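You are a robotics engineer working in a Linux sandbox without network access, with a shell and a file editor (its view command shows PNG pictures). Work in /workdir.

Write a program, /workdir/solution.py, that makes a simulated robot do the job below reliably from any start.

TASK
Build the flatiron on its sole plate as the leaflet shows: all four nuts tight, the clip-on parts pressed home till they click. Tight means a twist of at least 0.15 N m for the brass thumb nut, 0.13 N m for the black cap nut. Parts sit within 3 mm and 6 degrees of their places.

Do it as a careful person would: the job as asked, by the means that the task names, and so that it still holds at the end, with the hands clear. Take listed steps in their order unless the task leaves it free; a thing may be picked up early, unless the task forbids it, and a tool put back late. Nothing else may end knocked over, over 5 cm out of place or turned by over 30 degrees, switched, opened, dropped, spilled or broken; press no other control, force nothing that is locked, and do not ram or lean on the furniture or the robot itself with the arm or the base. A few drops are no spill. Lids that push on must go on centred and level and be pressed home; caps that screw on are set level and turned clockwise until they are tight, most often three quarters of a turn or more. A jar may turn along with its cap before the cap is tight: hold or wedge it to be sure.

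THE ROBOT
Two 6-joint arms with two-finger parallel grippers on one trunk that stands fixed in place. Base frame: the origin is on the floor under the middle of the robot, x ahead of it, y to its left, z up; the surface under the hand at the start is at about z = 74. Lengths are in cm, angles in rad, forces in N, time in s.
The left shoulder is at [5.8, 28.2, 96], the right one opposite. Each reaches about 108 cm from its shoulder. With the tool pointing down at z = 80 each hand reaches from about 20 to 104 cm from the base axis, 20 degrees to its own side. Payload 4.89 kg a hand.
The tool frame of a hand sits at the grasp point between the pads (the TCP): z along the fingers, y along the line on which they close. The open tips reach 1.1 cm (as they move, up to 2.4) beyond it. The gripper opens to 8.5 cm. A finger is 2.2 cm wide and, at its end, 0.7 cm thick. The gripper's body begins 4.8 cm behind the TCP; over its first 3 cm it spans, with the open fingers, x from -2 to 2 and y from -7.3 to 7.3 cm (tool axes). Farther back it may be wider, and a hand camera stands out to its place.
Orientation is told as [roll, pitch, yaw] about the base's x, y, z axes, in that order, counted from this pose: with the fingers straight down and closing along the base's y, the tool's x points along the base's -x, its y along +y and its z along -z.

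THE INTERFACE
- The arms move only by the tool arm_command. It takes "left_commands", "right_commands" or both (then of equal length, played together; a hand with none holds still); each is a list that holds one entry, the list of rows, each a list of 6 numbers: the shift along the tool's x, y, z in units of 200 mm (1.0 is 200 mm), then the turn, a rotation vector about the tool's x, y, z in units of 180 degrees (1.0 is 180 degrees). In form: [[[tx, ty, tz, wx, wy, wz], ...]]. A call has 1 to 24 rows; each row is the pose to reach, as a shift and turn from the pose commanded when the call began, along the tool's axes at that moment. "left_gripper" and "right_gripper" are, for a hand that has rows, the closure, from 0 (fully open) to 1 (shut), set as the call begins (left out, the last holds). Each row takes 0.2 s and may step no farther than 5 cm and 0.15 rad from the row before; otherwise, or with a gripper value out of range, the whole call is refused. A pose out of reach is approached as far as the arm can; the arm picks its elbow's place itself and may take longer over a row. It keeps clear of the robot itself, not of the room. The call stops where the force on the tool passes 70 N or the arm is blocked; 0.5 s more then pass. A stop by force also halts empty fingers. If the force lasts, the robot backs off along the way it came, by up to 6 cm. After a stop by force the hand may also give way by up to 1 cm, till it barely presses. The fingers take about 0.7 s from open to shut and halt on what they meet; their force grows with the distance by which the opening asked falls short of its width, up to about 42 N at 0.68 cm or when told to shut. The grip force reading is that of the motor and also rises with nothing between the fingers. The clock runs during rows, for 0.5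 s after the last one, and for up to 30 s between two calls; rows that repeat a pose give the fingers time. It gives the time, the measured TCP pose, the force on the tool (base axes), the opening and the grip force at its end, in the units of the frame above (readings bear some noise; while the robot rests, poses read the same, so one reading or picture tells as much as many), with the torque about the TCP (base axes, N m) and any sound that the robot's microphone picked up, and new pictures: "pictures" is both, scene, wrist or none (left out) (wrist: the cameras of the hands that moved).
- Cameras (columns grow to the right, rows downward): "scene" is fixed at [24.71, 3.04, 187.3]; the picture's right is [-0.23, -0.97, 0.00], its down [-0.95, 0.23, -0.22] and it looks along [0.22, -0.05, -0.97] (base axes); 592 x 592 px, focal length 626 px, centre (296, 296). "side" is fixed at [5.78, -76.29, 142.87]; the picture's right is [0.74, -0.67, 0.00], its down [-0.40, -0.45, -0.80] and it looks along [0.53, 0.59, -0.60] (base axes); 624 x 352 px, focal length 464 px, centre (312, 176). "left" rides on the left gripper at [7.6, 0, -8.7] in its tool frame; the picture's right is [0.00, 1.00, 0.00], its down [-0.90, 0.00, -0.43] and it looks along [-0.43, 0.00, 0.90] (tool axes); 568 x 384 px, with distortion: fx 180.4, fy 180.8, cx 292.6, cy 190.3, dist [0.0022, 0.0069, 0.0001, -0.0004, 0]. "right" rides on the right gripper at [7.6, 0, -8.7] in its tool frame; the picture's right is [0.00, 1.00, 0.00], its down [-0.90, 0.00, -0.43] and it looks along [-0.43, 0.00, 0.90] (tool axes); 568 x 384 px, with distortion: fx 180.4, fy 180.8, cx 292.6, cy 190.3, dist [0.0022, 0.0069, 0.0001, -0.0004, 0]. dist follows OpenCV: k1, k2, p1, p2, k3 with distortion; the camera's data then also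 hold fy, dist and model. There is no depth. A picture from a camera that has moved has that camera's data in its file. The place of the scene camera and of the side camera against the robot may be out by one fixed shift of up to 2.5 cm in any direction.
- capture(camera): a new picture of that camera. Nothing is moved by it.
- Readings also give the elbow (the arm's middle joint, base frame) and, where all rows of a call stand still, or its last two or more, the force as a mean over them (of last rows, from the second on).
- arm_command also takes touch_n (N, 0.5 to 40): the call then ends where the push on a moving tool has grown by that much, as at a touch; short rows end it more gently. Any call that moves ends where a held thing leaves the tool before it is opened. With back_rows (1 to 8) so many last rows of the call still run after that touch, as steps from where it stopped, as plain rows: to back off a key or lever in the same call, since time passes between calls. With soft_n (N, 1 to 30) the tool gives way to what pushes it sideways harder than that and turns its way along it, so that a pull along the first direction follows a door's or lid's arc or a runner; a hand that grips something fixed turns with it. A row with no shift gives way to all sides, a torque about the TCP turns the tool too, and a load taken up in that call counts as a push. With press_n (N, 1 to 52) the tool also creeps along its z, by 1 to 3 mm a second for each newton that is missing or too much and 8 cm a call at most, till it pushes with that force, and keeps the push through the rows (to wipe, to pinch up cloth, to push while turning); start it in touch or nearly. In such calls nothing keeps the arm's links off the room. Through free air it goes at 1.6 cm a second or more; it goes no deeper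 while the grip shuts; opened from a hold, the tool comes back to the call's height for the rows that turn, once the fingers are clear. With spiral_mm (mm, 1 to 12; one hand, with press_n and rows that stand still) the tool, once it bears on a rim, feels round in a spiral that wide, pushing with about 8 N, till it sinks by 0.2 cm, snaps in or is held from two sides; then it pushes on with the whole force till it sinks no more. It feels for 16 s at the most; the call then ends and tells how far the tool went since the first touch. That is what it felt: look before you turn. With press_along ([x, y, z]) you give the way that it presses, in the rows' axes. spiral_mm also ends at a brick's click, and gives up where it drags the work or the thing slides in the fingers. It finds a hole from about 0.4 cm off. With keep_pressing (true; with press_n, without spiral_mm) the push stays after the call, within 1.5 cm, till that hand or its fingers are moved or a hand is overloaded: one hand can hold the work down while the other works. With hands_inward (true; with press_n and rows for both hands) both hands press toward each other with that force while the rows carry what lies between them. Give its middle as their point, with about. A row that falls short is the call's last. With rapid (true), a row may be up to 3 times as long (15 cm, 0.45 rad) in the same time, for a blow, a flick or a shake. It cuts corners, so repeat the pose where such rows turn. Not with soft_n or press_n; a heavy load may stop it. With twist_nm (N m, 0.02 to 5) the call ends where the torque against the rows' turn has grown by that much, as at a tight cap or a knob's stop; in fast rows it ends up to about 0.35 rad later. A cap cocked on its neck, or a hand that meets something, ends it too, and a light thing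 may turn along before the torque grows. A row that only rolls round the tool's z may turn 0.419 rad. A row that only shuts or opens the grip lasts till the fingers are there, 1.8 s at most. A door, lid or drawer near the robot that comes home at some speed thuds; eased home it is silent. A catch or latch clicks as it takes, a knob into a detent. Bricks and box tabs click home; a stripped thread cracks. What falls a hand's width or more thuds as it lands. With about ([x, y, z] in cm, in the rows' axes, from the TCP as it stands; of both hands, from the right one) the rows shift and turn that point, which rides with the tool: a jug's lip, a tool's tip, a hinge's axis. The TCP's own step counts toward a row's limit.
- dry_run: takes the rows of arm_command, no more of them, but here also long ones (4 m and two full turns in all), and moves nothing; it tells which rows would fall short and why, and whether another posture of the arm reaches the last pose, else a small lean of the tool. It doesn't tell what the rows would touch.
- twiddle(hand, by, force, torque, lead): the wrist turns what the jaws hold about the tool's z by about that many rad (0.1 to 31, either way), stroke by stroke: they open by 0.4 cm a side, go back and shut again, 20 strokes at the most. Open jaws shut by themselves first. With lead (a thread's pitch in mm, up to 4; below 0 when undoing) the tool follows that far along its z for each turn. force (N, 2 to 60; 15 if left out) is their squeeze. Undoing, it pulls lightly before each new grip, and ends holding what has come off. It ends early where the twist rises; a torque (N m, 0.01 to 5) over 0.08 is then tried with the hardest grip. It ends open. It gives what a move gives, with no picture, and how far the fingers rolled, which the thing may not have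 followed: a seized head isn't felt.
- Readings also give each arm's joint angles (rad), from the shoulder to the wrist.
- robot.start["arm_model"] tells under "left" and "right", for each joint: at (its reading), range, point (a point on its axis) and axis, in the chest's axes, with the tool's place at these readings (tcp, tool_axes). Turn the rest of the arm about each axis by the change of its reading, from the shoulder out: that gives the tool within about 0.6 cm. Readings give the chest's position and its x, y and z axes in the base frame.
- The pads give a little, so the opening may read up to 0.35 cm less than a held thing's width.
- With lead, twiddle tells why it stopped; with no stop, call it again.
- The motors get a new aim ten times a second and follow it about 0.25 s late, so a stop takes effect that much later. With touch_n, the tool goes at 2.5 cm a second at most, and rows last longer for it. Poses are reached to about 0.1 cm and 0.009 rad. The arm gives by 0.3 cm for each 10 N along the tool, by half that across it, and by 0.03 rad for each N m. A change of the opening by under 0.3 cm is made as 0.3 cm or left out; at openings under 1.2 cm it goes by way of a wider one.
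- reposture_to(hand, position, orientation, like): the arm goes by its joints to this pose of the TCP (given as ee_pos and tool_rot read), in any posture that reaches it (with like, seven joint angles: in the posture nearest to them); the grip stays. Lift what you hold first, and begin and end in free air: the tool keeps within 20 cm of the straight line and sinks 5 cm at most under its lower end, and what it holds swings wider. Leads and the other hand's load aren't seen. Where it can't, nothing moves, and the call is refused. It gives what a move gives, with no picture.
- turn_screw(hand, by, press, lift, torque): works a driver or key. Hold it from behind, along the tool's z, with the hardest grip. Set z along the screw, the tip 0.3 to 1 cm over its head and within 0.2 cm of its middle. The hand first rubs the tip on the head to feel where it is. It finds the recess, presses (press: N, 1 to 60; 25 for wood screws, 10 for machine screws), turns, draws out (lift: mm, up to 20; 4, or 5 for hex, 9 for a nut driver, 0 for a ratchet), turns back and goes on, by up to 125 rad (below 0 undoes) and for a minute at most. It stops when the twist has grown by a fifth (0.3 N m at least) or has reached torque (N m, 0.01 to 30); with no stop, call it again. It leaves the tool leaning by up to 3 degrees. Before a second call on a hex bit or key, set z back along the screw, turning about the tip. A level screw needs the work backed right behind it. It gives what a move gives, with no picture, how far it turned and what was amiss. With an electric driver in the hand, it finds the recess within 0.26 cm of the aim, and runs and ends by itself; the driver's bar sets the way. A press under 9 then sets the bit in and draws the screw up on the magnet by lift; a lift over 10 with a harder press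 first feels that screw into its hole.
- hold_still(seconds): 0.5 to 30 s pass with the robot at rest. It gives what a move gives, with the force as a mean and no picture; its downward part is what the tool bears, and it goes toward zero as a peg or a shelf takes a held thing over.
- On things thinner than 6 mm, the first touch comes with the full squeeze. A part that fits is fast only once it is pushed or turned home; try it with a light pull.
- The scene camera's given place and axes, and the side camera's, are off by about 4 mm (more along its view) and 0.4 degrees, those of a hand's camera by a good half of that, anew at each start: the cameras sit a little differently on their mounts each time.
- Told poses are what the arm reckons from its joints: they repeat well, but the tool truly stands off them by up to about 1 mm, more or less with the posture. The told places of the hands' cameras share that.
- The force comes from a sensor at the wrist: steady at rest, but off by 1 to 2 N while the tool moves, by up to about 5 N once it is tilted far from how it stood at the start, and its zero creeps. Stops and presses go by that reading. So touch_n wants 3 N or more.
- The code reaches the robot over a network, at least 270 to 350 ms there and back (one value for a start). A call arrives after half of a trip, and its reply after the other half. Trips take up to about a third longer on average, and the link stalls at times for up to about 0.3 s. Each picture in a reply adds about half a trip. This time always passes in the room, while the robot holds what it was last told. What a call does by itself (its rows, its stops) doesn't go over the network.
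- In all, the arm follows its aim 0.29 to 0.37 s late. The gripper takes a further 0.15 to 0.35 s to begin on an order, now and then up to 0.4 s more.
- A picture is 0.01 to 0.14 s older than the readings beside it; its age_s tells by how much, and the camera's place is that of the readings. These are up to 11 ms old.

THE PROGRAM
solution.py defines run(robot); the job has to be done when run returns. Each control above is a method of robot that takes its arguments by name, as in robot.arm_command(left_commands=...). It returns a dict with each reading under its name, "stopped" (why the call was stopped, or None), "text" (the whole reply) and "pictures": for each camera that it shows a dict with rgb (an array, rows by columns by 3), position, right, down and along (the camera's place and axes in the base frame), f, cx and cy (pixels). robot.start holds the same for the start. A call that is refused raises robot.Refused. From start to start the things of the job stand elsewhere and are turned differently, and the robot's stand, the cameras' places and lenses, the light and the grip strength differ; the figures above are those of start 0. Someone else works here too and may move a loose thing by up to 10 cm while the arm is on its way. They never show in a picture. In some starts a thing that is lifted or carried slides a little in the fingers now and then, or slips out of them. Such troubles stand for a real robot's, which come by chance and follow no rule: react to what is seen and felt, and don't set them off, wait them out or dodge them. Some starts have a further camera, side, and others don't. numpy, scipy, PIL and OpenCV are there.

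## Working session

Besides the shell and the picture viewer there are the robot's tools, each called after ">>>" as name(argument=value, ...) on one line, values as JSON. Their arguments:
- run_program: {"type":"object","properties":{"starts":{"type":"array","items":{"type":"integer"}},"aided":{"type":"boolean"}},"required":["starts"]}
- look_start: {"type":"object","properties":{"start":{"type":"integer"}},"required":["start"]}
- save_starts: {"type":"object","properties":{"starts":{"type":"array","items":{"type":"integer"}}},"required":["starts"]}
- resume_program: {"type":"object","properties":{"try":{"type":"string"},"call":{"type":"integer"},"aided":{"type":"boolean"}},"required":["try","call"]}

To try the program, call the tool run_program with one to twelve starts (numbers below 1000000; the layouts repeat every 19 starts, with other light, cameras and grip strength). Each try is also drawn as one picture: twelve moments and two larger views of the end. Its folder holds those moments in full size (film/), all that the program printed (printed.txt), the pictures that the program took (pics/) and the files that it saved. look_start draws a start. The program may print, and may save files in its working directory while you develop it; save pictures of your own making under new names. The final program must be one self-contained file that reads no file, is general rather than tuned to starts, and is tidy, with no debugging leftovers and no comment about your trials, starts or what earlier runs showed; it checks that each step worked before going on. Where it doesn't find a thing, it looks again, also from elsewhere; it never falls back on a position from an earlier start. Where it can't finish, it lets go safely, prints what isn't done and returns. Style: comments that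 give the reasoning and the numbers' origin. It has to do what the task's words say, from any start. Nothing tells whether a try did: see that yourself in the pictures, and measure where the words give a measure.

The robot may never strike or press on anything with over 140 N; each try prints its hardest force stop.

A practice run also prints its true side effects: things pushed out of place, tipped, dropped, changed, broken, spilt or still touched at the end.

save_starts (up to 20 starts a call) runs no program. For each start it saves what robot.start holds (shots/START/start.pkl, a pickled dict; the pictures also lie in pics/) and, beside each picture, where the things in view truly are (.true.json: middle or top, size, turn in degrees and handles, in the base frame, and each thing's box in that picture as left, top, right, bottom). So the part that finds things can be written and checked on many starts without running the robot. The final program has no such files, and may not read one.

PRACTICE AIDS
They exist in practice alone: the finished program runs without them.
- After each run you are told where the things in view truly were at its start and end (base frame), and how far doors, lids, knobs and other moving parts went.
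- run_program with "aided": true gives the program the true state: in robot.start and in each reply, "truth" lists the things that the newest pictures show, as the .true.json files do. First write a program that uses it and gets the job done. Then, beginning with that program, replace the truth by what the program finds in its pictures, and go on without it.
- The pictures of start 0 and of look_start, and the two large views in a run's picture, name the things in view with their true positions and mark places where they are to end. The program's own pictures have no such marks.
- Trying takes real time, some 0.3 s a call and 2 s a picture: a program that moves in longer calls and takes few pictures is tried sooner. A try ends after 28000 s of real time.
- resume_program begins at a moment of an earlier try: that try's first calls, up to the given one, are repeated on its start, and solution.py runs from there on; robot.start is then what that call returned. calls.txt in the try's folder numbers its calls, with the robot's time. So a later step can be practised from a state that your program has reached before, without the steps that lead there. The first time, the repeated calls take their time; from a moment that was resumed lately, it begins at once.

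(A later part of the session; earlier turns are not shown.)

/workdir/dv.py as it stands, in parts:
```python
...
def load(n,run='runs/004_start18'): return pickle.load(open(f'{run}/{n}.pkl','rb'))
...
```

```bash
cd /workdir; cat src/a_geo.py src/c_view.py dev.py
```

```text
import itertools

import cv2
import numpy as np
from scipy.spatial import ConvexHull
from scipy.spatial.transform import Rotation

# ----------------------------------------------------------------------------
# Poses (4 x 4 matrices, cm and rad)
# ----------------------------------------------------------------------------

EX, EY, EZ = np.eye(3)
PI = np.pi
inv = np.linalg.inv
norm = np.linalg.norm


def unit(v):
    return v / np.maximum(norm(v, axis=-1, keepdims=True), 1e-9)


def pose(at=(0, 0, 0), turn=(0, 0, 0)):
    """A pose from a place and a rotation vector or matrix."""
    T = np.eye(4)
    turn = np.asarray(turn, float)
    T[:3, :3] = turn if turn.ndim == 2 else cv2.Rodrigues(turn)[0]
    T[:3, 3] = at
    return T


def turned(x=0.0, y=0.0, z=0.0):
    return pose(turn=(x, y, z))


def rotvec(T):
    return Rotation.from_matrix(T[:3, :3]).as_rotvec()


def carry(T, points):
    return np.asarray(points, float) @ T[:3, :3].T + T[:3, 3]


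def shifted(T, by):
    """T moved along the base axes."""
    return pose(by) @ T


def gap(A, B):
    """Distance and angle between two poses."""
    return norm(A[:3, 3] - B[:3, 3]), norm(rotvec(inv(A) @ B))


def between(A, B, s):
    T = A @ pose(turn=s * rotvec(inv(A) @ B))
    T[:3, 3] = (1 - s) * A[:3, 3] + s * B[:3, 3]
    return T


def heading(v):
    return np.arctan2(v[1], v[0])


def wrapped(angle):
    return (angle + PI) % (2 * PI) - PI


# ----------------------------------------------------------------------------
# Shapes: unions of convex pieces, with flat marks such as holes
# ----------------------------------------------------------------------------

def box(x, y, z, bevel=0.0):
    """Corners of a box given by three ranges; a bevel stands in for rounded edges."""
    lo, hi = np.array([x, y, z], float).T
    signs = np.array(list(itertools.product((-1, 1), repeat=3)))
    half = (hi - lo) / 2
    if bevel:
        return np.vstack([(lo + hi) / 2 + signs * (half - bevel * (1 - e)) for e in np.eye(3)])
    return (lo + hi) / 2 + signs * half


def ring(radius, z, x=0.0, y=0.0, sides=24):
    a = (np.arange(sides) + 0.5) * 2 * PI / sides
    return np.c_[x + radius * np.cos(a), y + radius * np.sin(a), np.full(sides, z)]


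def lathe(profile, x=0.0, y=0.0, sides=24):
    """Corners of a body of revolution from its (radius, height) pairs."""
    return np.vstack([ring(r, z, x, y, sides) for r, z in profile])


def iron_outline(rear, bend, tip, half, z, power=2.0, corner=0.5, nose=0.2):
    """The outline that all plates share: parallel from the heel to the bend, then curving to the nose."""
    u = np.linspace(0, 1, 11)
    x = np.r_[rear, rear + corner, bend + (tip - bend) * u]
    y = np.r_[half - corner, half, half - (half - nose) * u ** power]
    return np.c_[np.r_[x, x], np.r_[y, -y], np.full(2 * len(x), z)]


class Shape:
    """Holds the faces of convex pieces and sample points along their edges and marks.

    A mark is (loop of points, normal of the face that bears it, sign): the sign is -1 where the
    inside is darker than the face, 1 where it is lighter and 0 where that depends on the light.
    """

    def __init__(self, pieces, marks=(), spacing=0.2, creases=True):
        self.pieces = pieces
        self.corners = np.vstack(pieces)
        self.planes, edges, first = [], [], 0
        for points in pieces:
            hull = ConvexHull(points)
            faces = hull.equations
            self.planes.append(faces[np.unique(faces.round(5), axis=0, return_index=True)[1]])
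            for i, (simplex, neighbours) in enumerate(zip(hull.simplices, hull.neighbors)):
                for k, j in enumerate(neighbours):
                    bend = faces[i, :3] @ faces[j, :3]
                    if j > i and bend < 0.99999:
                        a, b = np.delete(simplex, k) + first
                        edges.append((a, b, faces[i, :3], faces[j, :3], creases and bend < 0.5, 0, 0))
            first += len(points)
        for loop, normal, sign in marks:
            middle = loop.mean(0)
            for k in range(len(loop)):
                nxt = (k + 1) % len(loop)
                out = 1e-3 * unit((loop[k] + loop[nxt]) / 2 - middle)
                edges.append((first + k, first + nxt, normal + out, normal + out, True, 1, sign))
            first += len(loop)
        self.vertices = np.vstack(list(pieces) + [m[0] for m in marks])
        a, b, n1, n2, sharp, mark, sign = map(np.array, zip(*edges))
        length = norm(self.vertices[b] - self.vertices[a], axis=1)
        count = np.maximum(1, np.round(length / spacing)).astype(int)
        e = np.repeat(np.arange(len(a)), count)
        s = np.concatenate([(np.arange(n) + 0.5) / n for n in count])[:, None]
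        self.ends = a[e], b[e], s
        self.points = self.vertices[a[e]] * (1 - s) + self.vertices[b[e]] * s
        self.steps = (self.vertices[b[e]] - self.vertices[a[e]]) / count[e, None]
        self.n1, self.n2, self.sharp, self.mark, self.sign = n1[e], n2[e], sharp[e], mark[e] > 0, sign[e]
        self.middle = (self.corners.min(0) + self.corners.max(0)) / 2
        self.radius = norm(self.corners - self.middle, axis=1).max()

    def distance(self, points):
        """Distance from the surface, below 0 inside (a little short of the truth off the edges)."""
        return np.min([(points @ f[:, :3].T + f[:, 3]).max(1) for f in self.planes], axis=0)

    def hides(self, points, eye, margin=-0.02):
        """Whether the shape, grown by the margin, lies between each point and the eye."""
        hidden = np.zeros(len(points), bool)
        for f in self.planes:
            here = points @ f[:, :3].T + f[:, 3] - margin
            there = f[:, :3] @ eye + f[:, 3] - margin
            cross = here / np.where(np.abs(here - there) < 1e-9, 1e-9, here - there)
            enter = np.where(here > 0, np.where(there > 0, 2, cross), 0).max(1)
            leave = np.where((here <= 0) & (there > 0), cross, 1).min(1)
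            hidden |= enter < leave
        return hidden

    def seen_from(self, eye):
        """Indices of the samples that show from the eye, and which of them lie on the outline."""
        ray = eye - self.points
        f1, f2 = (ray * self.n1).sum(1) > 0, (ray * self.n2).sum(1) > 0
        i = np.flatnonzero((f1 != f2) | (f1 & self.sharp))
        if len(self.planes) > 1:
            i = i[~self.hides(self.points[i], eye)]
        return i, f1[i] != f2[i]


# ----------------------------------------------------------------------------
# Pictures, and fitting shapes to their edges
# ----------------------------------------------------------------------------

# Brightness and two colour differences. Colour counts double, as shadows change it less.
CHANNELS = np.array([[1 / 3, 1 / 3, 1 / 3], [2, -2, 0], [1, 1, -2]], np.float32)


class View:
    """A picture with its camera's pose. `screens` are (shape, pose) pairs that may hide things."""

    def __init__(self, picture, camera, screens=()):
        self.rgb = np.asarray(picture['rgb'])
        self.image = self.rgb.astype(np.float32) @ CHANNELS.T
        self.focal = np.array([picture['f'], picture.get('fy', picture['f'])])
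        self.centre = np.array([picture['cx'], picture['cy']]) - 0.5
        self.lens = picture.get('dist', np.zeros(5))
        self.camera = camera
        self.screens = list(screens)

    @property
    def eye(self):
        return self.camera[:3, 3]

    def project(self, points):
        q = (points - self.eye) @ self.camera[:3, :3]
        xy = np.clip(q[..., :2] / np.maximum(q[..., 2:], 0.1), -3, 3)
        x, y = xy[..., 0], xy[..., 1]
        k1, k2, p1, p2, _ = self.lens
        r2 = x * x + y * y
        skew = np.stack([2 * p1 * x * y + p2 * (r2 + 2 * x * x), p1 * (r2 + 2 * y * y) + 2 * p2 * x * y], -1)
        return (xy * (1 + k1 * r2 + k2 * r2 * r2)[..., None] + skew) * self.focal + self.centre

    def on_level(self, pixel, z):
        """Where the ray through a pixel meets the height z."""
        xy = (np.asarray(pixel) - self.centre) / self.focal
        r2 = xy @ xy
        ray = self.camera[:3, :3] @ np.r_[xy / (1 + self.lens[0] * r2 + self.lens[1] * r2 * r2), 1]
        return self.eye + ray * (z - self.eye[2]) / ray[2]

    def sees(self, points, border=3):
        uv = self.project(points)
        ok = ((uv > border) & (uv < np.array(self.rgb.shape[1::-1]) - 1 - border)).all(1)
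        for shape, T in self.screens:
            if ok.any():
                back = inv(T)
                ok[ok] = ~shape.hides(carry(back, points[ok]), carry(back, self.eye), 0.08)
        return ok

    def sample(self, uv, image=None):
        image = self.image if image is None else image
        grid = uv.reshape(len(uv), -1, 2).astype(np.float32)
        out = cv2.remap(image, grid, None, cv2.INTER_LINEAR, borderMode=cv2.BORDER_REPLICATE)
        return out.reshape(uv.shape[:-1] + image.shape[2:])


class Edges:
    """For each visible sample of a shape, the picture's edge strength across it (half-pixel steps)."""

    def __init__(self, shape, T, view, reach):
        i, outline = shape.seen_from(carry(inv(T), view.eye))
        points = carry(T, shape.points[i])
        ok = view.sees(points)
        self.index, self.outline, self.points = i[ok], outline[ok], points[ok]
        self.count = len(self.index)
        if not self.count:
            return
        i = self.index
        self.uv = view.project(self.points)
        slope = np.stack([view.project(self.points + 0.01 * e) - self.uv for e in np.eye(3)], -1) / 0.01
        along = (slope @ (shape.steps[i] @ T[:3, :3].T)[..., None])[..., 0]
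        self.length = np.minimum(norm(along, axis=1), 4.0)
        along = unit(along)
        face = unit(shape.n1[i] + shape.n2[i])
        out = np.where(shape.mark[i, None], shape.n1[i] - shape.n1[i].round(), face) @ T[:3, :3].T
        across = along[:, ::-1] * [1, -1]
        across *= np.where((across * (slope @ out[..., None])[..., 0]).sum(1) < 0, -1, 1)[:, None]
        self.across = across
        self.slope = (across[:, None] @ slope)[:, 0]
        span = np.arange(-2 * reach - 4, 2 * reach + 5) / 2
        line = self.uv[:, None] + span[:, None] * across[:, None]
        self.profile = sum(view.sample(line + s * along[:, None]) for s in (-1, 0, 1)) / 3
        change = self.profile[:, 4:] + self.profile[:, 3:-1] - self.profile[:, 1:-3] - self.profile[:, :-4]
        level = self.profile[:, :, 0].mean(1, keepdims=True) + 20
        sign = shape.sign[i, None]
        self.strength = np.where(sign == 0, norm(change, axis=2), np.maximum(-sign * change[..., 0], 0)) / level / 2
        self.offsets = span[2:-2]

    def nearest(self, width):
        """Offset (pixels) and clearness (0 to 1) of the best edge about each sample."""
        e = self.strength
        lo, mid, hi = e[:, :-2], e[:, 1:-1], e[:, 2:]
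        at = self.offsets[1:-1] + 0.25 * np.clip((hi - lo) / np.maximum(2 * mid - lo - hi, 1e-6), -1, 1)
        clear = mid ** 2 / (mid ** 2 + 0.12 ** 2) * (mid >= lo) * (mid > hi)
        k = np.argmax(clear * mid ** 0.3 / (1 + (at / width) ** 2), axis=1)
        rows = np.arange(len(k))
        return at[rows, k], clear[rows, k]
"""dev: load src/*.py into one namespace"""
import glob,pickle,sys,time,json,os
for _f in sorted(glob.glob('/workdir/src/*.py')):
    exec(compile(open(_f).read(),_f,'exec'),globals())
```

```bash
cd /workdir; cat mot.py solution.py; cat calib3.py
```

```text
import numpy as np, pickle, cv2, time, os, sys
from scipy.spatial.transform import Rotation as Rot
R0=np.diag([-1.,1,-1])
def rot(r=0,p=0,y=0): return Rot.from_euler('xyz',[r,p,y]).as_matrix()@R0
def rv(v): return Rot.from_rotvec(v).as_matrix()
class Arm:
    def __init__(s,robot,h):
        s.robot=robot; s.h=h; s.take(robot.start); s.sync()
    def take(s,r):
        s.r=r; s.p=np.array(r[s.h+'_ee_pos']); s.R=rot(*r[s.h+'_tool_rot']); s.w=r[s.h+'_gripper_width']; s.f=np.array(r[s.h+'_wrist_force'])
    def sync(s): s.cp=s.p.copy(); s.cR=s.R.copy()
    def rows(s,poses):
        return [list(s.cR.T@(p-s.cp)/20)+list(Rot.from_matrix(s.cR.T@R).as_rotvec()/np.pi) for p,R in poses]
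    def go(s,p=None,R=None,step=4.,astep=.14,grip=None,**kw):
        p=s.cp.copy() if p is None else np.array(p,float); R=s.cR if R is None else R
        w=Rot.from_matrix(s.cR.T@R).as_rotvec(); d=p-s.cp
        n=int(max(1,np.ceil(np.linalg.norm(d)/step),np.ceil(np.linalg.norm(w)/astep)))
        poses=[(s.cp+d*k/n,s.cR@rv(w*k/n)) for k in range(1,n+1)]
        while poses:
            c,poses=poses[:20],poses[20:]
            a={s.h+'_commands':[s.rows(c)]}
            if grip is not None: a[s.h+'_gripper']=grip
            r=s.robot.arm_command(**a,**kw); s.take(r)
            if r['stopped']: s.sync(); break
            s.cp,s.cR=c[-1]
        return r
    def pic(s,name=None):
        r=s.robot.capture(camera=s.h); p=r['pictures'][s.h]
        if name:
            p=dict(p); p['tcp']=s.p; p['R']=s.R; p['truth']=r.get('truth'); p['w']=s.w
            pickle.dump(p,open(name+'.pkl','wb'))
        return p
import sys; sys.path.insert(0,'/workdir')
from mot import *
def both(robot,L,A,pl,pr,**kw):
    n=int(np.ceil(max(np.linalg.norm(pl-L.cp),np.linalg.norm(pr-A.cp))/10))+1
    s=(1-np.cos(np.arange(1,n+1)/n*np.pi))/2*.5+.5*np.arange(1,n+1)/n
    rl=L.rows([(L.cp+(pl-L.cp)*k,L.cR) for k in s]); rr=A.rows([(A.cp+(pr-A.cp)*k,A.cR) for k in s])
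    r=robot.arm_command(left_commands=[rl+rl[-1:]],right_commands=[rr+rr[-1:]],rapid=True,**kw)
    L.cp=np.array(pl,float);A.cp=np.array(pr,float);L.take(r);A.take(r)
    if r['stopped']: print(r['stopped'])
    return r
def run(robot):
    t0=time.time()
    L=Arm(robot,'left'); A=Arm(robot,'right')
    f=[t['centre'] for t in robot.start['truth'] if t['name']=='thermal fuse'][0]
    out=[]; PK=np.array([30,72,108.]),np.array([30,-72,108.])
    r=both(robot,L,A,*PK,pictures='scene'); out.append(r); truth=r['truth']; sc=r['pictures']['scene']
    for x,y in ((0,36),(22,36),(22,14),(0,14)):
        r=both(robot,L,A,np.array([f[0]+x+3,f[1]-2+y,94]),np.array([f[0]+x+3,f[1]-2-y,94]),pictures='wrist'); out.append(r)
        truth=truth+[t for t in r['truth'] if all(t['centre']!=u['centre'] for u in truth)]
    pickle.dump(out,open('survey.pkl','wb'))
    def bp(p,u,v,z):
        d=p['along']+p['right']*(u+.5-p['cx'])/p['f']+p['down']*(v+.5-p['cy'])/p['f']
        return p['position']+d*(z-p['position'][2])/d[2]
    best=(0,None)
    for r in out[1:]:
        for p in r['pictures'].values():
            im=cv2.GaussianBlur(p['rgb'].astype(np.float32),(0,0),1.2); s=im[...,0]-2*im[...,1]+.7*im[...,2]
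            s[230:]=0; s[(im[...,1]-im[...,2])>.25*(im[...,0]-im[...,1])]=0
            v,u=np.unravel_index(s.argmax(),s.shape); c=bp(p,u,v,75.7)
            if s.max()>best[0] and c[0]<f[0]+35: best=(s.max(),c)
    truth.append(dict(name='lamp',centre=list(best[1]),foot_top_z=[74.9,76.3],size=[1.3]*3))
    obst=[(np.array(t['centre'][:2]),max(t['size'])/2,t['foot_top_z'][1]) for t in truth]+[(np.array([f[0]+12.1,f[1]-2.2]),5,81)]
    close=[]
    for a,sg in ((L,1),(A,-1)):
        if sg==1: both(robot,L,A,L.cp,PK[1])
        else: both(robot,L,A,PK[0],np.array([f[0]+10,f[1]-20,95]))
        for t in sorted(truth,key=lambda t:-sg*t['centre'][1]):
            c=np.array(t['centre'])
            if (c[1]>f[1]-2)!=(sg==1) or t['name'] in('insulating plate',): continue
            big=max(t['size'])>10; k=1.3 if big else 1
            P=[np.array([c[0]+7.6+x*k,c[1]+y*k]) for x,y in((-7,0),(0,7.5),(0,-7.5))]
            z=max([t['foot_top_z'][1]+(9 if big else 3)]+[top+2 for o,rad,top in obst for p in P+[(P[1]+P[2])/2] if np.linalg.norm(o-p)<rad+6.5])
            a.go([a.cp[0],a.cp[1],max(a.cp[2],85,z)]) if a.cp[2]<84.9 else None
            a.go([*P[0],max(z,85)]); vs=[]
            for p in P:
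                a.go([*p,z],step=3); r=a.go(pictures='wrist'); vs.append(r)
                if r['stopped']: print(r['stopped'])
            close.append((t,a.h,vs))
        a.go([a.cp[0],a.cp[1],95])
    pickle.dump((truth,close),open('close.pkl','wb')); print(time.strftime('%X',time.gmtime(t0)),time.time()-t0)
from calib2 import *
import calib_dims as cd
M['studs']['T']=P(62.645,-8.233,75.666,-88.764)@pose((-0.55,0,0))
M['studs']['d'].update(h=5.3,h1=2.45)
M['term']['T']=P(52.8,-12.1,75.42,4+45); 
best=None
M['heel']['T']=P(70.1,-23.5,75.57,31)
hd=dict(x0=-7.7,x1=7.6,w=1.15,z0=4.2,z1=5.65,g0=-4.7,g1=4.9,gw=1.3,gz0=4.5,gz1=6.2,r0=-7.7,r1=-6.3,rw=1.4,rz=4.7,f0=6.1,f1=7.5,fw=1.1,t0=-9.35,tw=1.2,tz=.75,pr=-6.6,pf=6.6,pz=6.3,p=.27,kx=-8.55,kt=.22,kw=.75,kz=2.,bz=-.5,b=.27)
def hf(d):
    w=d['w']
    return [box((d['x0'],d['x1']),(-w,w),(d['z0'],d['z1']),.22),box((d['g0'],d['g1']),(-d['gw'],d['gw']),(d['gz0'],d['gz1']),.3),box((d['r0'],d['r1']),(-d['rw'],d['rw']),(0,d['rz']),.15),box((d['f0'],d['f1']),(-d['fw'],d['fw']),(0,5),.15),
     box((d['t0'],-7.5),(-d['tw'],d['tw']),(0,d['tz'])),box((d['kx']-d['kt'],d['kx']+d['kt']),(-d['kw'],d['kw']),(.5,d['kz']))]+[lathe([(d['p'],5),(d['p'],d['pz'])],d[k],sides=12) for k in('pr','pf')]+[lathe([(d['b'],.5),(d['b'],d['bz'])],x,sides=12) for x in(-7,6.8)],[]
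M['handle'].update(f=hf,d=dict(hd),T=P(49.5,-36.7-.9,75.6,-90))
ims=[]
def sh(n,X,idx): ims.append(np.hstack([overlay(Shape(*M[n]['f'](M[n]['d']),creases=M[n].get('cr',True)),M[n]['T'],cd.views(M[n]['views'],X)[i],n=470) for i in idx]))
sch=[(8,5,0)]*4+[(5,3,0)]*2+[(4,2,1)]*4+[(3,1.2,1)]*5
run(['studs','thermo','cord','handle','heel'],X,sch,True)
sh('studs',X,[2,4,7,9])
M['handle']['views']=['handR','handF','handM','cord','deck']; sh('handle',X,[1,4,7,14])
# lying handle
ld=dv.load; dv.load=lambda k: ld('hl'+str(int(k[-1])+5*(k[1]=='B')),'runs/006_start2')
for k in [f'h{c}{i}' for c in 'AB' for i in range(5)]:
    p=dv.load(k); tool=pose(p['tcp'],p['R']); VC[k]=View(p,tool@MOUNT,[(GR,tool)]); VC[k].tool=tool
a=D(98.5); H=pose((39.5,-36.1,76.27),np.c_[[np.cos(a),np.sin(a),0],EZ,[np.sin(a),-np.cos(a),0]])@pose((.9,0,-2.9))
M['hl']=dict(f=hf,d=dict(M['handle']['d']),T=H,views=['hA','hB'],free=AL,cr=False)
M['deck'].update(T=P(48.8,-41.66,76.45,-90),views=['hA','hB'])
X2=run(['hl','deck'],MOUNT,sch)
sh('hl',X2,[1,3,4,8])
cv2.imwrite('v/a.png',np.vstack(ims))
```

>>> run_program(starts=[12,13,14,15,16,17,18], aided=true)

```text
start 12: the program ran to its end; ended at 214 s after 130 calls; force stops 0; side effects: none; picture: runs/008_start12/film.png
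truly, at the start (base frame, cm): heating element middle [40.0, 31.3, 76.0], turned -90.0 degrees; insulating plate middle [50.5, 31.3, 76.0], turned -90.0 degrees; pressure plate middle [58.2, 42.6, 75.5], turned 167.0 degrees; steel cover middle [63.8, -27.6, 76.6], turned -113.0 degrees; handle deck middle [48.8, -27.4, 76.1], turned -90.0 degrees; brass thumb nut middle [44.7, -3.2, 75.4], turned 124.0 degrees; brass thumb nut middle [44.8, 3.4, 75.4], turned 0.0 degrees; thermal fuse middle [40.5, 4.5, 76.1], turned -90.0 degrees; terminal block middle [34.9, 15.3, 75.4], turned -145.0 degrees; thermostat middle [41.9, -20.5, 75.8], turned 177.0 degrees; black cap nut middle [55.1, 20.3, 75.7], turned 83.0 degrees; black cap nut middle [56.1, 26.0, 75.7], turned 98.0 degrees; heat dial middle [68.9, 24.7, 75.3], turned -154.0 degrees; iron handle middle [36.3, -15.8, 76.3], turned -158.0 degrees; heel rest middle [67.0, 11.0, 75.6], turned 4.0 degrees; cord guard middle [31.0, -2.0, 74.7], turned -22.0 degrees
truly, at the end (base frame, cm): heating element middle [40.0, 31.3, 76.0], turned -90.0 degrees; insulating plate middle [50.5, 31.3, 76.0], turned -90.0 degrees; pressure plate middle [58.2, 42.6, 75.5], turned 167.0 degrees; steel cover middle [63.8, -27.6, 76.6], turned -113.0 degrees; handle deck middle [48.8, -27.4, 76.1], turned -90.0 degrees; brass thumb nut middle [44.7, -3.2, 75.4], turned 124.0 degrees; brass thumb nut middle [44.8, 3.4, 75.4], turned 0.0 degrees; thermal fuse middle [40.5, 4.5, 76.1], turned -90.0 degrees; terminal block middle [34.9, 15.3, 75.4], turned -145.0 degrees; thermostat middle [41.9, -20.5, 75.8], turned 177.0 degrees; black cap nut middle [55.1, 20.3, 75.7], turned 83.0 degrees; black cap nut middle [56.1, 26.0,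 75.7], turned 98.0 degrees; heat dial middle [72.2, 32.1, 74.6], turned -127.0 degrees; iron handle middle [36.3, -15.8, 76.3], turned -158.0 degrees; heel rest middle [67.0, 11.0, 75.6], turned 4.0 degrees; cord guard middle [31.0, -2.0, 74.7], turned -22.0 degrees
14:16:21 299.5982267856598

start 13: the program ran to its end; ended at 215 s after 130 calls; force stops 0; side effects: none; picture: runs/008_start13/film.png
truly, at the start (base frame, cm): heating element middle [50.0, 26.3, 76.0], turned -90.0 degrees; insulating plate middle [60.5, 26.3, 76.0], turned -90.0 degrees; pressure plate middle [69.0, 32.4, 76.4], turned 97.0 degrees; steel cover middle [70.8, -32.9, 76.6], turned -90.0 degrees; handle deck middle [58.8, -32.4, 76.1], turned -90.0 degrees; brass thumb nut middle [77.5, -5.8, 75.4], turned -127.0 degrees; brass thumb nut middle [60.4, 14.9, 75.4], turned -131.0 degrees; thermal fuse middle [50.5, -0.5, 76.1], turned -90.0 degrees; terminal block middle [46.5, -11.8, 75.4], turned 24.0 degrees; thermostat middle [78.9, -21.0, 75.8], turned 105.0 degrees; black cap nut middle [77.6, 12.4, 75.7], turned -164.0 degrees; black cap nut middle [71.3, -11.6, 75.7], turned 1.0 degrees; heat dial middle [50.3, -6.2, 75.5], turned 31.0 degrees; iron handle middle [45.5, -32.8, 76.3], turned 116.0 degrees; heel rest middle [70.9, 10.9, 75.6], turned 51.0 degrees; cord guard middle [78.1, -13.7, 75.6], turned -73.0 degrees
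truly, at the end (base frame, cm): heating element middle [50.0, 26.3, 76.0], turned -90.0 degrees; insulating plate middle [60.5, 26.3, 76.0], turned -90.0 degrees; pressure plate middle [69.0, 32.4, 76.4], turned 97.0 degrees; steel cover middle [70.8, -32.9, 76.6], turned -90.0 degrees; handle deck middle [58.8, -32.4, 76.1], turned -90.0 degrees; brass thumb nut middle [77.5, -5.8, 75.4], turned -127.0 degrees; brass thumb nut middle [60.4, 14.9, 75.4], turned -131.0 degrees; thermal fuse middle [50.5, -0.5, 76.1], turned -90.0 degrees; terminal block middle [46.5, -11.8, 75.4], turned 24.0 degrees; thermostat middle [78.9, -21.0, 75.8], turned 105.0 degrees; black cap nut middle [77.6, 12.4, 75.7], turned -164.0 degrees; black cap nut middle [71.3, -11.6, 75.7], turned 1.0 degrees; heat dial middle [50.3, -6.2, 75.5], turned 31.0 degrees; iron handle middle [45.5, -32.8, 76.3], turned 116.0 degrees; heel rest middle [70.9, 10.9, 75.6], turned 51.0 degrees; cord guard middle [78.1, -13.7, 75.6], turned -73.0 degrees
14:16:47 295.1439869403839

start 14: the program ran to its end; ended at 228 s after 130 calls; force stops 0; side effects: none; picture: runs/008_start14/film.png
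truly, at the start (base frame, cm): heating element middle [55.0, 21.3, 76.0], turned -90.0 degrees; insulating plate middle [65.5, 21.3, 76.0], turned -90.0 degrees; pressure plate middle [77.2, 31.4, 75.9], turned -145.0 degrees; steel cover middle [77.4, -39.7, 76.6], turned 82.0 degrees; handle deck middle [63.8, -37.4, 76.1], turned -90.0 degrees; brass thumb nut middle [47.9, 19.9, 75.0], turned -160.0 degrees; brass thumb nut middle [76.4, -9.8, 75.4], turned 121.0 degrees; thermal fuse middle [55.5, -5.5, 76.1], turned -90.0 degrees; terminal block middle [50.1, -9.4, 75.4], turned -180.0 degrees; thermostat middle [51.5, -18.6, 75.8], turned 43.0 degrees; black cap nut middle [79.7, 10.9, 75.7], turned 135.0 degrees; black cap nut middle [79.0, -15.8, 75.7], turned -90.0 degrees; heat dial middle [60.7, 6.1, 75.5], turned -171.0 degrees; iron handle middle [50.8, -37.2, 76.5], turned -62.0 degrees; heel rest middle [77.3, 3.3, 75.6], turned 94.0 degrees; cord guard middle [59.9, -3.8, 75.6], turned -2.0 degrees
truly, at the end (base frame, cm): heating element middle [55.0, 21.3, 76.0], turned -90.0 degrees; insulating plate middle [65.5, 21.3, 76.0], turned -90.0 degrees; pressure plate middle [77.2, 31.4, 75.9], turned -145.0 degrees; steel cover middle [77.4, -39.7, 76.6], turned 82.0 degrees; handle deck middle [63.8, -37.4, 76.1], turned -90.0 degrees; brass thumb nut middle [47.9, 19.9, 75.0], turned -160.0 degrees; brass thumb nut middle [76.4, -9.8, 75.4], turned 121.0 degrees; thermal fuse middle [55.5, -5.5, 76.1], turned -90.0 degrees; terminal block middle [50.1, -9.4, 75.4], turned -180.0 degrees; thermostat middle [51.5, -18.6, 75.8], turned 43.0 degrees; black cap nut middle [79.7, 10.9, 75.7], turned 135.0 degrees; black cap nut middle [79.0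, -15.8, 75.7], turned -90.0 degrees; heat dial middle [60.7, 6.1, 75.5], turned -171.0 degrees; iron handle middle [50.8, -37.2, 76.5], turned -62.0 degrees; heel rest middle [77.3, 3.3, 75.6], turned 94.0 degrees; cord guard middle [59.9, -3.8, 75.6], turned -2.0 degrees
14:16:20 319.8840825557709

start 15: the program ran to its end; ended at 214 s after 130 calls; force stops 0; side effects: none; picture: runs/008_start15/film.png
truly, at the start (base frame, cm): heating element middle [50.0, 16.3, 76.0], turned -90.0 degrees; insulating plate middle [60.5, 16.3, 76.0], turned -90.0 degrees; pressure plate middle [71.4, 8.3, 75.9], turned -8.0 degrees; steel cover middle [70.8, -42.9, 76.6], turned -90.0 degrees; handle deck middle [58.8, -42.4, 76.1], turned -90.0 degrees; brass thumb nut middle [56.3, 3.8, 75.4], turned -52.0 degrees; brass thumb nut middle [72.8, -17.2, 75.4], turned 178.0 degrees; thermal fuse middle [50.5, -10.5, 76.1], turned -90.0 degrees; terminal block middle [41.2, -39.7, 74.5], turned -26.0 degrees; thermostat middle [70.5, -27.6, 75.8], turned -17.0 degrees; black cap nut middle [77.4, -20.2, 75.7], turned 47.0 degrees; black cap nut middle [46.8, -20.9, 75.7], turned 82.0 degrees; heat dial middle [46.2, -8.3, 75.5], turned -76.0 degrees; iron handle middle [51.3, -44.7, 76.3], turned 96.0 degrees; heel rest middle [78.8, -28.2, 75.4], turned 0.0 degrees; cord guard middle [57.6, -26.9, 75.6], turned -136.0 degrees
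truly, at the end (base frame, cm): heating element middle [50.0, 16.3, 76.0], turned -90.0 degrees; insulating plate middle [60.5, 16.3, 76.0], turned -90.0 degrees; pressure plate middle [71.4, 8.3, 75.9], turned -8.0 degrees; steel cover middle [70.8, -42.9, 76.6], turned -90.0 degrees; handle deck middle [58.8, -42.4, 76.1], turned -90.0 degrees; brass thumb nut middle [56.3, 3.8, 75.4], turned -52.0 degrees; brass thumb nut middle [72.8, -17.2, 75.4], turned 178.0 degrees; thermal fuse middle [50.5, -10.5, 76.1], turned -90.0 degrees; terminal block middle [41.2, -39.7, 74.5], turned -26.0 degrees; thermostat middle [70.5, -27.6, 75.8], turned -17.0 degrees; black cap nut middle [77.4, -20.2, 75.7], turned 47.0 degrees; black cap nut middle [46.8, -20.9, 75.7], turned 82.0 degrees; heat dial middle [46.2, -8.3, 75.5], turned -76.0 degrees; iron handle middle [51.3, -44.7, 76.3], turned 96.0 degrees; heel rest middle [78.8, -28.2, 75.4], turned 0.0 degrees; cord guard middle [57.6, -26.9, 75.6], turned -136.0 degrees
14:16:45 303.1207699775696

start 16: the program ran to its end; ended at 226 s after 130 calls; force stops 0; side effects: none; picture: runs/008_start16/film.png
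truly, at the start (base frame, cm): heating element middle [50.0, 21.3, 76.0], turned -90.0 degrees; insulating plate middle [60.5, 21.3, 76.0], turned -90.0 degrees; pressure plate middle [79.5, 22.0, 75.5], turned -45.0 degrees; steel cover middle [73.9, -43.2, 76.6], turned -135.0 degrees; handle deck middle [58.8, -37.4, 76.1], turned -90.0 degrees; brass thumb nut middle [45.5, 10.7, 75.4], turned 123.0 degrees; brass thumb nut middle [64.2, 8.8, 75.4], turned -65.0 degrees; thermal fuse middle [50.5, -5.5, 76.1], turned -90.0 degrees; terminal block middle [44.8, -39.1, 75.4], turned 157.0 degrees; thermostat middle [55.4, -25.2, 75.8], turned 115.0 degrees; black cap nut middle [74.1, -21.4, 75.7], turned -153.0 degrees; black cap nut middle [51.8, 11.3, 75.7], turned 6.0 degrees; heat dial middle [78.3, -4.7, 75.5], turned -114.0 degrees; iron handle middle [47.0, -27.6, 76.3], turned -91.0 degrees; heel rest middle [77.9, -16.1, 75.6], turned 2.0 degrees; cord guard middle [46.4, -5.0, 75.6], turned -167.0 degrees
truly, at the end (base frame, cm): heating element middle [50.0, 21.3, 76.0], turned -90.0 degrees; insulating plate middle [60.5, 21.3, 76.0], turned -90.0 degrees; pressure plate middle [79.5, 22.0, 75.5], turned -45.0 degrees; steel cover middle [73.9, -43.2, 76.6], turned -135.0 degrees; handle deck middle [58.8, -37.4, 76.1], turned -90.0 degrees; brass thumb nut middle [45.5, 10.7, 75.4], turned 123.0 degrees; brass thumb nut middle [64.2, 8.8, 75.4], turned -65.0 degrees; thermal fuse middle [50.5, -5.5, 76.1], turned -90.0 degrees; terminal block middle [44.8, -39.1, 75.4], turned 157.0 degrees; thermostat middle [55.4, -25.2, 75.8], turned 115.0 degrees; black cap nut middle [74.1, -21.4, 75.7], turned -153.0 degrees; black cap nut middle [51.8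, 11.3, 75.7], turned 6.0 degrees; heat dial middle [78.3, -4.7, 75.5], turned -114.0 degrees; iron handle middle [47.0, -27.6, 76.3], turned -91.0 degrees; heel rest middle [77.9, -16.1, 75.6], turned 2.0 degrees; cord guard middle [46.4, -5.0, 75.6], turned -167.0 degrees
14:16:49 325.14182925224304

start 17: the program ran to its end; ended at 216 s after 130 calls; force stops 0; side effects: none; picture: runs/008_start17/film.png
truly, at the start (base frame, cm): heating element middle [55.0, 26.3, 76.0], turned -90.0 degrees; insulating plate middle [65.5, 26.3, 76.0], turned -90.0 degrees; pressure plate middle [75.5, 26.7, 76.0], turned 40.0 degrees; steel cover middle [84.9, -38.6, 76.4], turned -54.0 degrees; handle deck middle [63.8, -32.4, 76.1], turned -90.0 degrees; brass thumb nut middle [76.2, 14.4, 75.4], turned -178.0 degrees; brass thumb nut middle [55.6, -5.9, 75.4], turned -50.0 degrees; thermal fuse middle [55.5, -0.5, 76.1], turned -90.0 degrees; terminal block middle [58.4, -20.6, 75.4], turned 19.0 degrees; thermostat middle [64.0, -16.7, 75.8], turned -94.0 degrees; black cap nut middle [70.9, 36.8, 75.7], turned -58.0 degrees; black cap nut middle [77.6, 8.4, 75.7], turned 83.0 degrees; heat dial middle [63.4, 11.6, 75.5], turned 162.0 degrees; iron handle middle [54.5, -31.7, 78.5], turned -90.0 degrees; heel rest middle [77.9, -3.3, 75.6], turned -171.0 degrees; cord guard middle [58.7, -25.3, 75.6], turned 25.0 degrees
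truly, at the end (base frame, cm): heating element middle [55.0, 26.3, 76.0], turned -90.0 degrees; insulating plate middle [65.5, 26.3, 76.0], turned -90.0 degrees; pressure plate middle [75.5, 26.7, 76.0], turned 40.0 degrees; steel cover middle [84.9, -38.6, 76.4], turned -54.0 degrees; handle deck middle [63.8, -32.4, 76.1], turned -90.0 degrees; brass thumb nut middle [76.2, 14.4, 75.4], turned -178.0 degrees; brass thumb nut middle [55.6, -5.9, 75.4], turned -50.0 degrees; thermal fuse middle [55.5, -0.5, 76.1], turned -90.0 degrees; terminal block middle [58.4, -20.6, 75.4], turned 19.0 degrees; thermostat middle [64.0, -16.7, 75.8], turned -94.0 degrees; black cap nut middle [70.9, 36.8, 75.7], turned -58.0 degrees; black cap nut middle [69.2, 9.6, 75.7], turned 80.0 degrees; heat dial middle [63.4, 11.6, 75.5], turned 162.0 degrees; iron handle middle [54.5, -31.7, 78.5], turned -90.0 degrees; heel rest middle [77.9, -3.3, 75.6], turned -171.0 degrees; cord guard middle [58.5, -25.1, 75.6], turned 97.0 degrees
14:16:21 306.24968123435974

start 18: the program ran to its end; ended at 216 s after 130 calls; force stops 0; side effects: none; picture: runs/008_start18/film.png
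truly, at the start (base frame, cm): heating element middle [50.0, 21.3, 76.0], turned -90.0 degrees; insulating plate middle [60.5, 21.3, 76.0], turned -90.0 degrees; pressure plate middle [75.3, 10.2, 75.5], turned -113.0 degrees; steel cover middle [76.3, -42.2, 76.6], turned 44.0 degrees; handle deck middle [58.8, -37.4, 76.1], turned -90.0 degrees; brass thumb nut middle [55.2, 10.7, 75.4], turned -132.0 degrees; brass thumb nut middle [77.6, -16.6, 75.4], turned 48.0 degrees; thermal fuse middle [50.5, -5.5, 76.1], turned -90.0 degrees; terminal block middle [52.8, -12.1, 75.4], turned 4.0 degrees; thermostat middle [43.6, -23.2, 75.1], turned 68.0 degrees; black cap nut middle [54.3, -2.3, 75.7], turned 177.0 degrees; black cap nut middle [41.2, -15.6, 74.8], turned 57.0 degrees; heat dial middle [77.8, -26.9, 75.5], turned 113.0 degrees; iron handle middle [49.5, -36.7, 78.5], turned -90.0 degrees; heel rest middle [70.1, -23.5, 75.6], turned -59.0 degrees; cord guard middle [44.9, -28.4, 75.6], turned -110.0 degrees
truly, at the end (base frame, cm): heating element middle [50.0, 21.3, 76.0], turned -90.0 degrees; insulating plate middle [60.5, 21.3, 76.0], turned -90.0 degrees; pressure plate middle [75.3, 10.2, 75.5], turned -113.0 degrees; steel cover middle [76.3, -42.2, 76.6], turned 44.0 degrees; handle deck middle [58.8, -37.4, 76.1], turned -90.0 degrees; brass thumb nut middle [59.5, 3.3, 75.4], turned -139.0 degrees; brass thumb nut middle [77.6, -16.6, 75.4], turned 48.0 degrees; thermal fuse middle [50.5, -5.5, 76.1], turned -90.0 degrees; terminal block middle [52.8, -12.1, 75.4], turned 3.0 degrees; thermostat middle [43.6, -23.2, 75.1], turned 68.0 degrees; black cap nut middle [54.3, -2.3, 75.7], turned 177.0 degrees; black cap nut middle [41.2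, -15.6, 74.8], turned 57.0 degrees; heat dial middle [77.8, -26.9, 75.5], turned 113.0 degrees; iron handle middle [49.5, -36.7, 78.5], turned -90.0 degrees; heel rest middle [70.1, -23.5, 75.6], turned -59.0 degrees; cord guard middle [44.9, -28.4, 75.6], turned -110.0 degrees
14:16:21 320.15883016586304
```

```bash
cd /workdir; cat calib_dims.py ov.py dv.py; ls runs v | head -80
```

```text
from dev import *
import dv
np.set_printoptions(precision=3,suppress=True,linewidth=170)
MOUNT=pose((7.577,0,-8.687),np.array([[0,1,0],[-.9028,0,-.43],[-.43,0,.9028]]).T); MOUNT[:3,:3]=Rotation.from_matrix(MOUNT[:3,:3]).as_matrix()
GR=Shape([box((-1.2,1.2),(s*4.2,s*7.5)[::s],(-7,1.15)) for s in (1,-1)]+[box((-2.2,2.2),(-7.5,7.5),(-12,-3.5))])
def hole(r,z,x=0,up=1,sign=-1): return (ring(r,z,x,sides=12),EZ*up,sign)
def slab(a,b,c,h,z0,z1,pw,co=.5,no=.2): return np.vstack([iron_outline(a,b,c,h,z,pw,co,no) for z in (z0,z1)])
def sole_o(d,z,k=''):
    o=iron_outline(d['rear'+k],d['bend'+k],d['tip'+k],d['half'+k],z,d['pw'+k],d['co'+k],d['no'+k]); o[[0,1,13,14],1]*=d['tap'+k]; return o
def rect(x0,x1,y0,y1,z): return (np.array([[x0,y0,z],[x1,y0,z],[x1,y1,z],[x0,y1,z]]),EZ,0)
M={}
def model(n,views,T,free,**d):
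    def deco(f): M[n]=dict(views=views,T=T,d=d,f=f,free=free)
    return deco
D=np.radians
def P(x,y,z,yaw): return pose((x,y,z),(0,0,D(yaw)))
FL=[2,3,4,5]; AL=list(range(6))
@model('ins',['ins','heat'],P(60.5,21.3,76.2,-90),FL,rear=-7.6,bend=-1.5,tip=7.6,half=3,pw=2,co=.5,no=.2,r=.42,s=4.4)
def _(d): return [slab(d['rear'],d['bend'],d['tip'],d['half'],-.4,0,d['pw'],d['co'],d['no'])],[hole(d['r'],0,x) for x in(-d['s'],d['s'])]
@model('deck',['deck'],P(58.8,-36.7,76.5,-90),FL,rear=-8,bend=0,tip=9.4,half=3,pw=2,co=.5,no=.2,r=.28,s=4.4,r0=.42,a=-7,b=6.8,r2=.3,t=.7)
def _(d): return [slab(d['rear'],d['bend'],d['tip'],d['half'],-d['t'],0,d['pw'],d['co'],d['no'])],[hole(d['r'],0,x) for x in(-d['s'],d['s'])]+[hole(d['r0'],0),hole(d['r2'],0,d['a']),hole(d['r2'],0,d['b'])]
@model('pp',['ppR','ppF'],P(75.3,10.2,75.5,-113),FL,rear=-7.6,bend=-1.5,tip=7.6,half=3,r=.42,s=4.4,t=.6,fx0=-3.6,fx1=-.4,fy0=-2.9,fy1=-1.4,fz=.6)
def _(d): return [slab(d['rear'],d['bend'],d['tip'],d['half'],-d['t'],0,2),box((d['fx0'],d['fx1']),(d['fy0'],d['fy1']),(-.1,d['fz']))],[hole(d['r'],0,x) for x in(-d['s'],d['s'])]
@model('sole',['soleR','soleF','cap'],P(62.8,-8.1,75.7,-89),FL,rear=-8.8,bend=-3.5,tip=11.8,half=5,pw=2,co=.5,no=.2,tap=.98,t=.8)
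def _(d): return [np.vstack([sole_o(d,z) for z in (-d['t'],0)])],[]
@model('cover',['cover','dial','deck'],P(75.45,-43.05,78.4,44),FL,rear=-8.6,bend=-3.5,tip=11,half=4.85,pw=2,co=.5,no=.2,tap=.98,rearT=-8.2,bendT=-3.5,tipT=10.3,halfT=4.25,pwT=2,coT=.5,noT=.2,tapT=.98,r=.28,r0=.42,s=4.4,t=3.5)
def _(d): return [np.vstack([sole_o(d,-d['t']),sole_o(d,0,'T')])],[hole(d['r'],0,x) for x in(-d['s'],d['s'])]+[hole(d['r0'],0)]
@model('brass',['brass','lamp'],P(55.2,10.7,76,-132),FL,r=1.12,h=1.1,r0=.4)
def _(d): return [lathe([(d['r'],-d['h']),(d['r'],0)],sides=12)],[hole(d['r0'],0)]
@model('capU',['capU'],P(41.2,-15.6,75.6,57),FL,r=.95,h=1.3,r0=.26)
def _(d): return [lathe([(d['r'],-d['h']),(d['r'],0)],sides=12)],[hole(d['r0'],0)]
@model('cap',['cap','fuse','lamp','term'],P(54.3,-2.3,74.9,177),FL,r=.95,h=1.3,r1=.7,h1=1.55)
def _(d): return [lathe([(d['r'],0),(d['r'],d['h']),(d['r1'],d['h1'])],sides=12)],[]
@model('lamp',['lamp','brass','cap'],P(52.3,5.55,74.9,0),[3,4,5],r=.62,h=1.,r1=.4,h1=1.4)
def _(d): return [lathe([(d['r'],0),(d['r'],d['h']),(d['r1'],d['h1'])])],[]
@model('dial',['dial','heel'],P(77.8,-26.9,76.2,0),[3,4,5],r=2.,h=1.3)
def _(d): return [lathe([(d['r'],-d['h']),(d['r'],0)])],[]
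@model('term',['term','fuse'],P(52.8,-12.1,75.45,60),FL,a=1.7,b=.68,c=.55)
def _(d): return [box((-d['a'],d['a']),(-d['b'],d['b']),(-d['c'],d['c']))],[]
@model('fuse',['fuse','cap'],P(50.5,-5.5,76.15,0)@turned(x=PI/2),[0,1,3,4,5],r=.45,h=1.3)
def _(d): return [lathe([(d['r']-.08,-d['h']),(d['r'],.08-d['h']),(d['r'],d['h']-.08),(d['r']-.08,d['h'])])],[]
@model('heel',['heel','dial'],P(70.1,-23.5,75.6,31),FL,a=2.7,b=1.8,c=.7)
def _(d): return [box((-d['a'],d['a']),(-d['b'],d['b']),(-d['c'],d['c']))],[]
def views(names,X):
    out=[]
    for n in names:
        for k in range(5):
            key=f'{n}{k}'
            if key not in VC:
                p=dv.load(key); cam=pose(p['position']-[.07,-.025,.106],Rotation.from_matrix(np.c_[p['right'],p['down'],p['along']]).as_matrix())
                tool=between(pose(p['tcp'],p['R']),cam@inv(MOUNT),.5)
                VC[key]=View(p,tool@MOUNT,[(GR,tool)]); VC[key].tool=tool; VC[key].key=key
            v=VC[key]; v.camera=v.tool@X; out.append(v)
    return out
VC={}
def step(d): return pose(d[3:],d[:3])
def run(names,X,sched,fixX=False,pr=.15):
  for m in M.values(): m.setdefault('d0',dict(m['d']))
  for it,(reach,width,dims) in enumerate(sched):
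    cols=7; lay={}
    for n in names: lay[n]=cols; cols+=6+len(M[n]['d'])
    H=np.zeros((cols,cols)); g=np.zeros(cols); st={}
    for n in names:
        m=M[n]; pc,mk=m['f'](m['d']); S=Shape(pc,mk,creases=m.get('cr',True)); a,b,s=S.ends; dP=[]
        for k in m['d']:
            d=dict(m['d']); d[k]+=1e-3; pc2,mk2=m['f'](d); V=(np.vstack(list(pc2)+[q[0] for q in mk2])-S.vertices)/1e-3
            dP.append(V[a]*(1-s)+V[b]*s)
        dP=np.stack(dP,-1); rr=[];ww=[]
        for v in views(m['views'],X):
            e=Edges(S,m['T'],v,reach)
            if not e.count: continue
            r,c=e.nearest(width); w=c*e.length/(1+(r/(width*.5))**2)**2
            go=e.slope@m['T'][:3,:3]; gc=e.slope@v.camera[:3,:3]; Xc=carry(inv(v.camera),e.points)
            J=np.zeros((e.count,cols)); J[:,:6]=-np.c_[np.cross(Xc,gc),gc]; o=lay[n]
            J[:,o:o+6]=np.c_[np.cross(S.points[e.index],go),go]
            if dims: J[:,o+6:o+6+dP.shape[2]]=(go[:,None]@dP[e.index])[:,0]
            H+=J.T@(J*w[:,None]); g+=J.T@(w*r); rr.append(r); ww.append(w)
        rr=np.concatenate(rr);ww=np.concatenate(ww); st[n]=np.sqrt((ww*rr**2).sum()/ww.sum())
        o=lay[n]
        for k in range(6): H[o+k,o+k]+=1 if k in m['free'] else 1e12
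        for j,k in enumerate(m['d']): H[o+6+j,o+6+j]+=1/pr**2; g[o+6+j]+=(m['d0'][k]-m['d'][k])/pr**2
    H[range(7),range(7)]+=1e12 if fixX else 1
    x=np.linalg.solve(H,g); X=X@step(x[:6])
    for n in names:
        m=M[n]; o=lay[n]; m['T']=m['T']@step(x[o:o+6])
        for j,k in enumerate(m['d']): m['d'][k]+=x[o+6+j]
  dX=inv(MOUNT)@X; print('X',X[:3,3],np.degrees(rotvec(dX)))
  for n in names: m=M[n]; print(n,f'{st[n]:.2f}',m['T'][:3,3],np.degrees(rotvec(m['T'])),' '.join(f'{k}={v:.3f}' for k,v in m['d'].items()))
  return X
def overlay(S,T,v,n=380,half=None):
    c=v.project(carry(T,S.middle)); e=Edges(S,T,v,2)
    h=half or max(12,np.abs(v.project(carry(T,S.corners))-c).max()*1.15); h=min(h,200); s=n/2/h
    A=np.array([[s,0,n/2-s*c[0]],[0,s,n/2-s*c[1]]]); im=cv2.warpAffine(v.rgb[...,::-1].copy(),A,(n,n),flags=cv2.INTER_CUBIC); im=(255*(im/255.)**.7).astype(np.uint8)
    if e.count:
        for q in e.uv@A[:,:2].T+A[:,2]: cv2.circle(im,(int(q[0]*16),int(q[1]*16)),14,(255,255,0),-1,cv2.LINE_AA,4)
    return im
def show(names,X,out,idx=range(5)):
    cv2.imwrite(out,np.vstack([np.hstack([overlay(Shape(*M[n]['f'](M[n]['d']),creases=M[n].get('cr',True)),M[n]['T'],views(M[n]['views'],X)[i]) for i in idx]) for n in names]))
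if __name__=='__main__':
    N=[n for n in M if n not in('term','heel')]
    X=run(N,MOUNT,[(8,5,0)]*4+[(5,3,0)]*2+[(4,2,1)]*4+[(3,1.2,1)]*5)
    pickle.dump(X,open('X18.pkl','wb'))
    show(['sole','cover','pp','cap'],X,'v/a.png')
from calib_dims import *
X=pickle.load(open('X18.pkl','rb'))
def V(key): return views([key[:-1]],X)[int(key[-1])]
def orth(v,T,hx,hy,s,grid=.5,gam=.75):
    gx=(np.arange(int(2*hx*s))+.5)/s-hx; gy=hy-(np.arange(int(2*hy*s))+.5)/s
    Q=T[:3,3]+gx[None,:,None]*T[:3,0]+gy[:,None,None]*T[:3,1]
    uv=v.project(Q).astype(np.float32)
    im=cv2.remap(v.rgb[...,::-1].copy(),uv,None,cv2.INTER_CUBIC); im=(255*(im/255.)**gam).astype(np.uint8)
    for x in np.arange(-int(hx),hx,grid):
        for y in np.arange(-int(hy),hy,grid):
            cv2.circle(im,(int((x+hx)*s),int((hy-y)*s)),1 if (x%1 or y%1) else 2 if x and y else 3,(255,255,0),-1)
    return im
def facing(v,c):
    d=unit((np.array(c)-v.eye)*[1,1,0]); r=np.cross(d,EZ); return pose(c,np.c_[r,EZ,np.cross(r,EZ)])
import pickle,cv2,numpy as np
T18=dict(handR=(49.5,-29.5,79),handF=(49.5,-43.5,79),handM=(49.5,-36.7,80),cord=(44.9,-28.4,75.6),thermo=(43.6,-23.2,75.1),capU=(41.2,-15.6,75),
      term=(52.8,-12.1,75.5),fuse=(50.5,-5.5,76),cap=(54.3,-2.3,75.7),lamp=(52,5.3,75.5),brass=(55.2,10.7,75.4),heat=(50,21.3,76.2),ins=(60.5,21.3,76.2),
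      ppR=(77,14,76),ppF=(74,7,76),soleR=(63,-2.5,77.5),soleF=(63,-12,77.5),heel=(70.1,-23.5,75.6),dial=(77.8,-26.9,75.6),cover=(76.3,-42.2,78),deck=(58.8,-37.4,76.4))
def load(n,run='runs/004_start18'): return pickle.load(open(f'{run}/{n}.pkl','rb'))
def proj(p,X):
    X=np.atleast_2d(X)-p['position']; z=X@p['along']; x=X@p['right']/z; y=X@p['down']/z
    if 'dist' in p:
        k1,k2,p1,p2,k3=p['dist']; r2=x*x+y*y; f=1+k1*r2+k2*r2*r2
        x,y=x*f+2*p1*x*y+p2*(r2+2*x*x),y*f+p1*(r2+2*y*y)+2*p2*x*y
    return np.stack([p['cx']+p['f']*x,p['cy']+p.get('fy',p['f'])*y],-1)
def aim(p,t,half,n=380,gain=1.0):
    "virtual pinhole view aimed at t, upright"
    t=np.array(t,float); a=t-p['position']; d=np.linalg.norm(a); a/=d
    r=np.cross(a,[0,0,1.]); r=-p['right'] if np.linalg.norm(r)<.25 else r
    r=r-a*(r@a); r/=np.linalg.norm(r); dn=np.cross(a,r)
    g=(np.arange(n)-(n-1)/2)/(n/2)*half
    X=t+g[None,:,None]*r+g[:,None,None]*dn
    uv=proj(p,X.reshape(-1,3)).reshape(n,n,2).astype(np.float32)-.5
    im=cv2.remap(p['rgb'][...,::-1].copy(),uv[...,0],uv[...,1],cv2.INTER_CUBIC)
    return np.clip(255*(im/255.)**(1/gain),0,255).astype(np.uint8)
def ortho(p,o,ex,ey,hx,hy,s):
    gx=(np.arange(int(2*hx*s))+.5)/s-hx; gy=hy-(np.arange(int(2*hy*s))+.5)/s
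    X=np.array(o,float)+gx[None,:,None]*np.array(ex)+gy[:,None,None]*np.array(ey)
    uv=proj(p,X.reshape(-1,3)).reshape(len(gy),len(gx),2).astype(np.float32)-.5
    return cv2.remap(p['rgb'][...,::-1].copy(),uv[...,0],uv[...,1],cv2.INTER_CUBIC)
def sheet(names,half,out,gain=1.3):
    cv2.imwrite(out,np.vstack([np.hstack([aim(load(f'{n}{k}'),T18[n],h,gain=gain) for k in range(5)]) for n,h in zip(names,half)]))
runs:
002_start0
003_start0
004_start18
005_start0
005_start1
005_start2
005_start3
006_start2
007_start0
007_start1
007_start10
007_start11
007_start2
007_start3
007_start4
007_start5
007_start6
007_start7
007_start8
007_start9
008_start12
008_start13
008_start14
008_start15
008_start16
008_start17
008_start18

v:
a.png
b.png
c.png
d.png
```

```bash
cd /workdir; cp solution.py collector.py
cat > t1.py <<'E'
import pickle,cv2,numpy as np
def R(k): return f'runs/007_start{k}' if k<12 else f'runs/008_start{k}'
s=pickle.load(open(R(18)+'/survey.pkl','rb'))
p=s[0]['pictures']['scene']; im=p['rgb'][...,::-1]
print({k:v for k,v in p.items() if k!='rgb'})
cv2.imwrite('v/a.png',cv2.resize(im[60:460,0:592],None,fx=2.6,fy=2.6,interpolation=cv2.INTER_CUBIC))
ims=[np.hstack([s[i]['pictures'][h]['rgb'][...,::-1] for h in('left','right')]) for i in (1,2,3,4)]
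cv2.imwrite('v/b.png',np.vstack([i[:300] for i in ims]))
E
python t1.py
```

```text
{'position': array([ 14.86, -26.67, 218.79]), 'right': array([ 0.3856, -0.9227,  0.    ]), 'down': array([-0.8598, -0.3593, -0.3628]), 'along': array([ 0.3348,  0.1399, -0.9319]), 'f': 707.0, 'cx': 296.0, 'cy': 296.0, 'age_s': 0.045}
```

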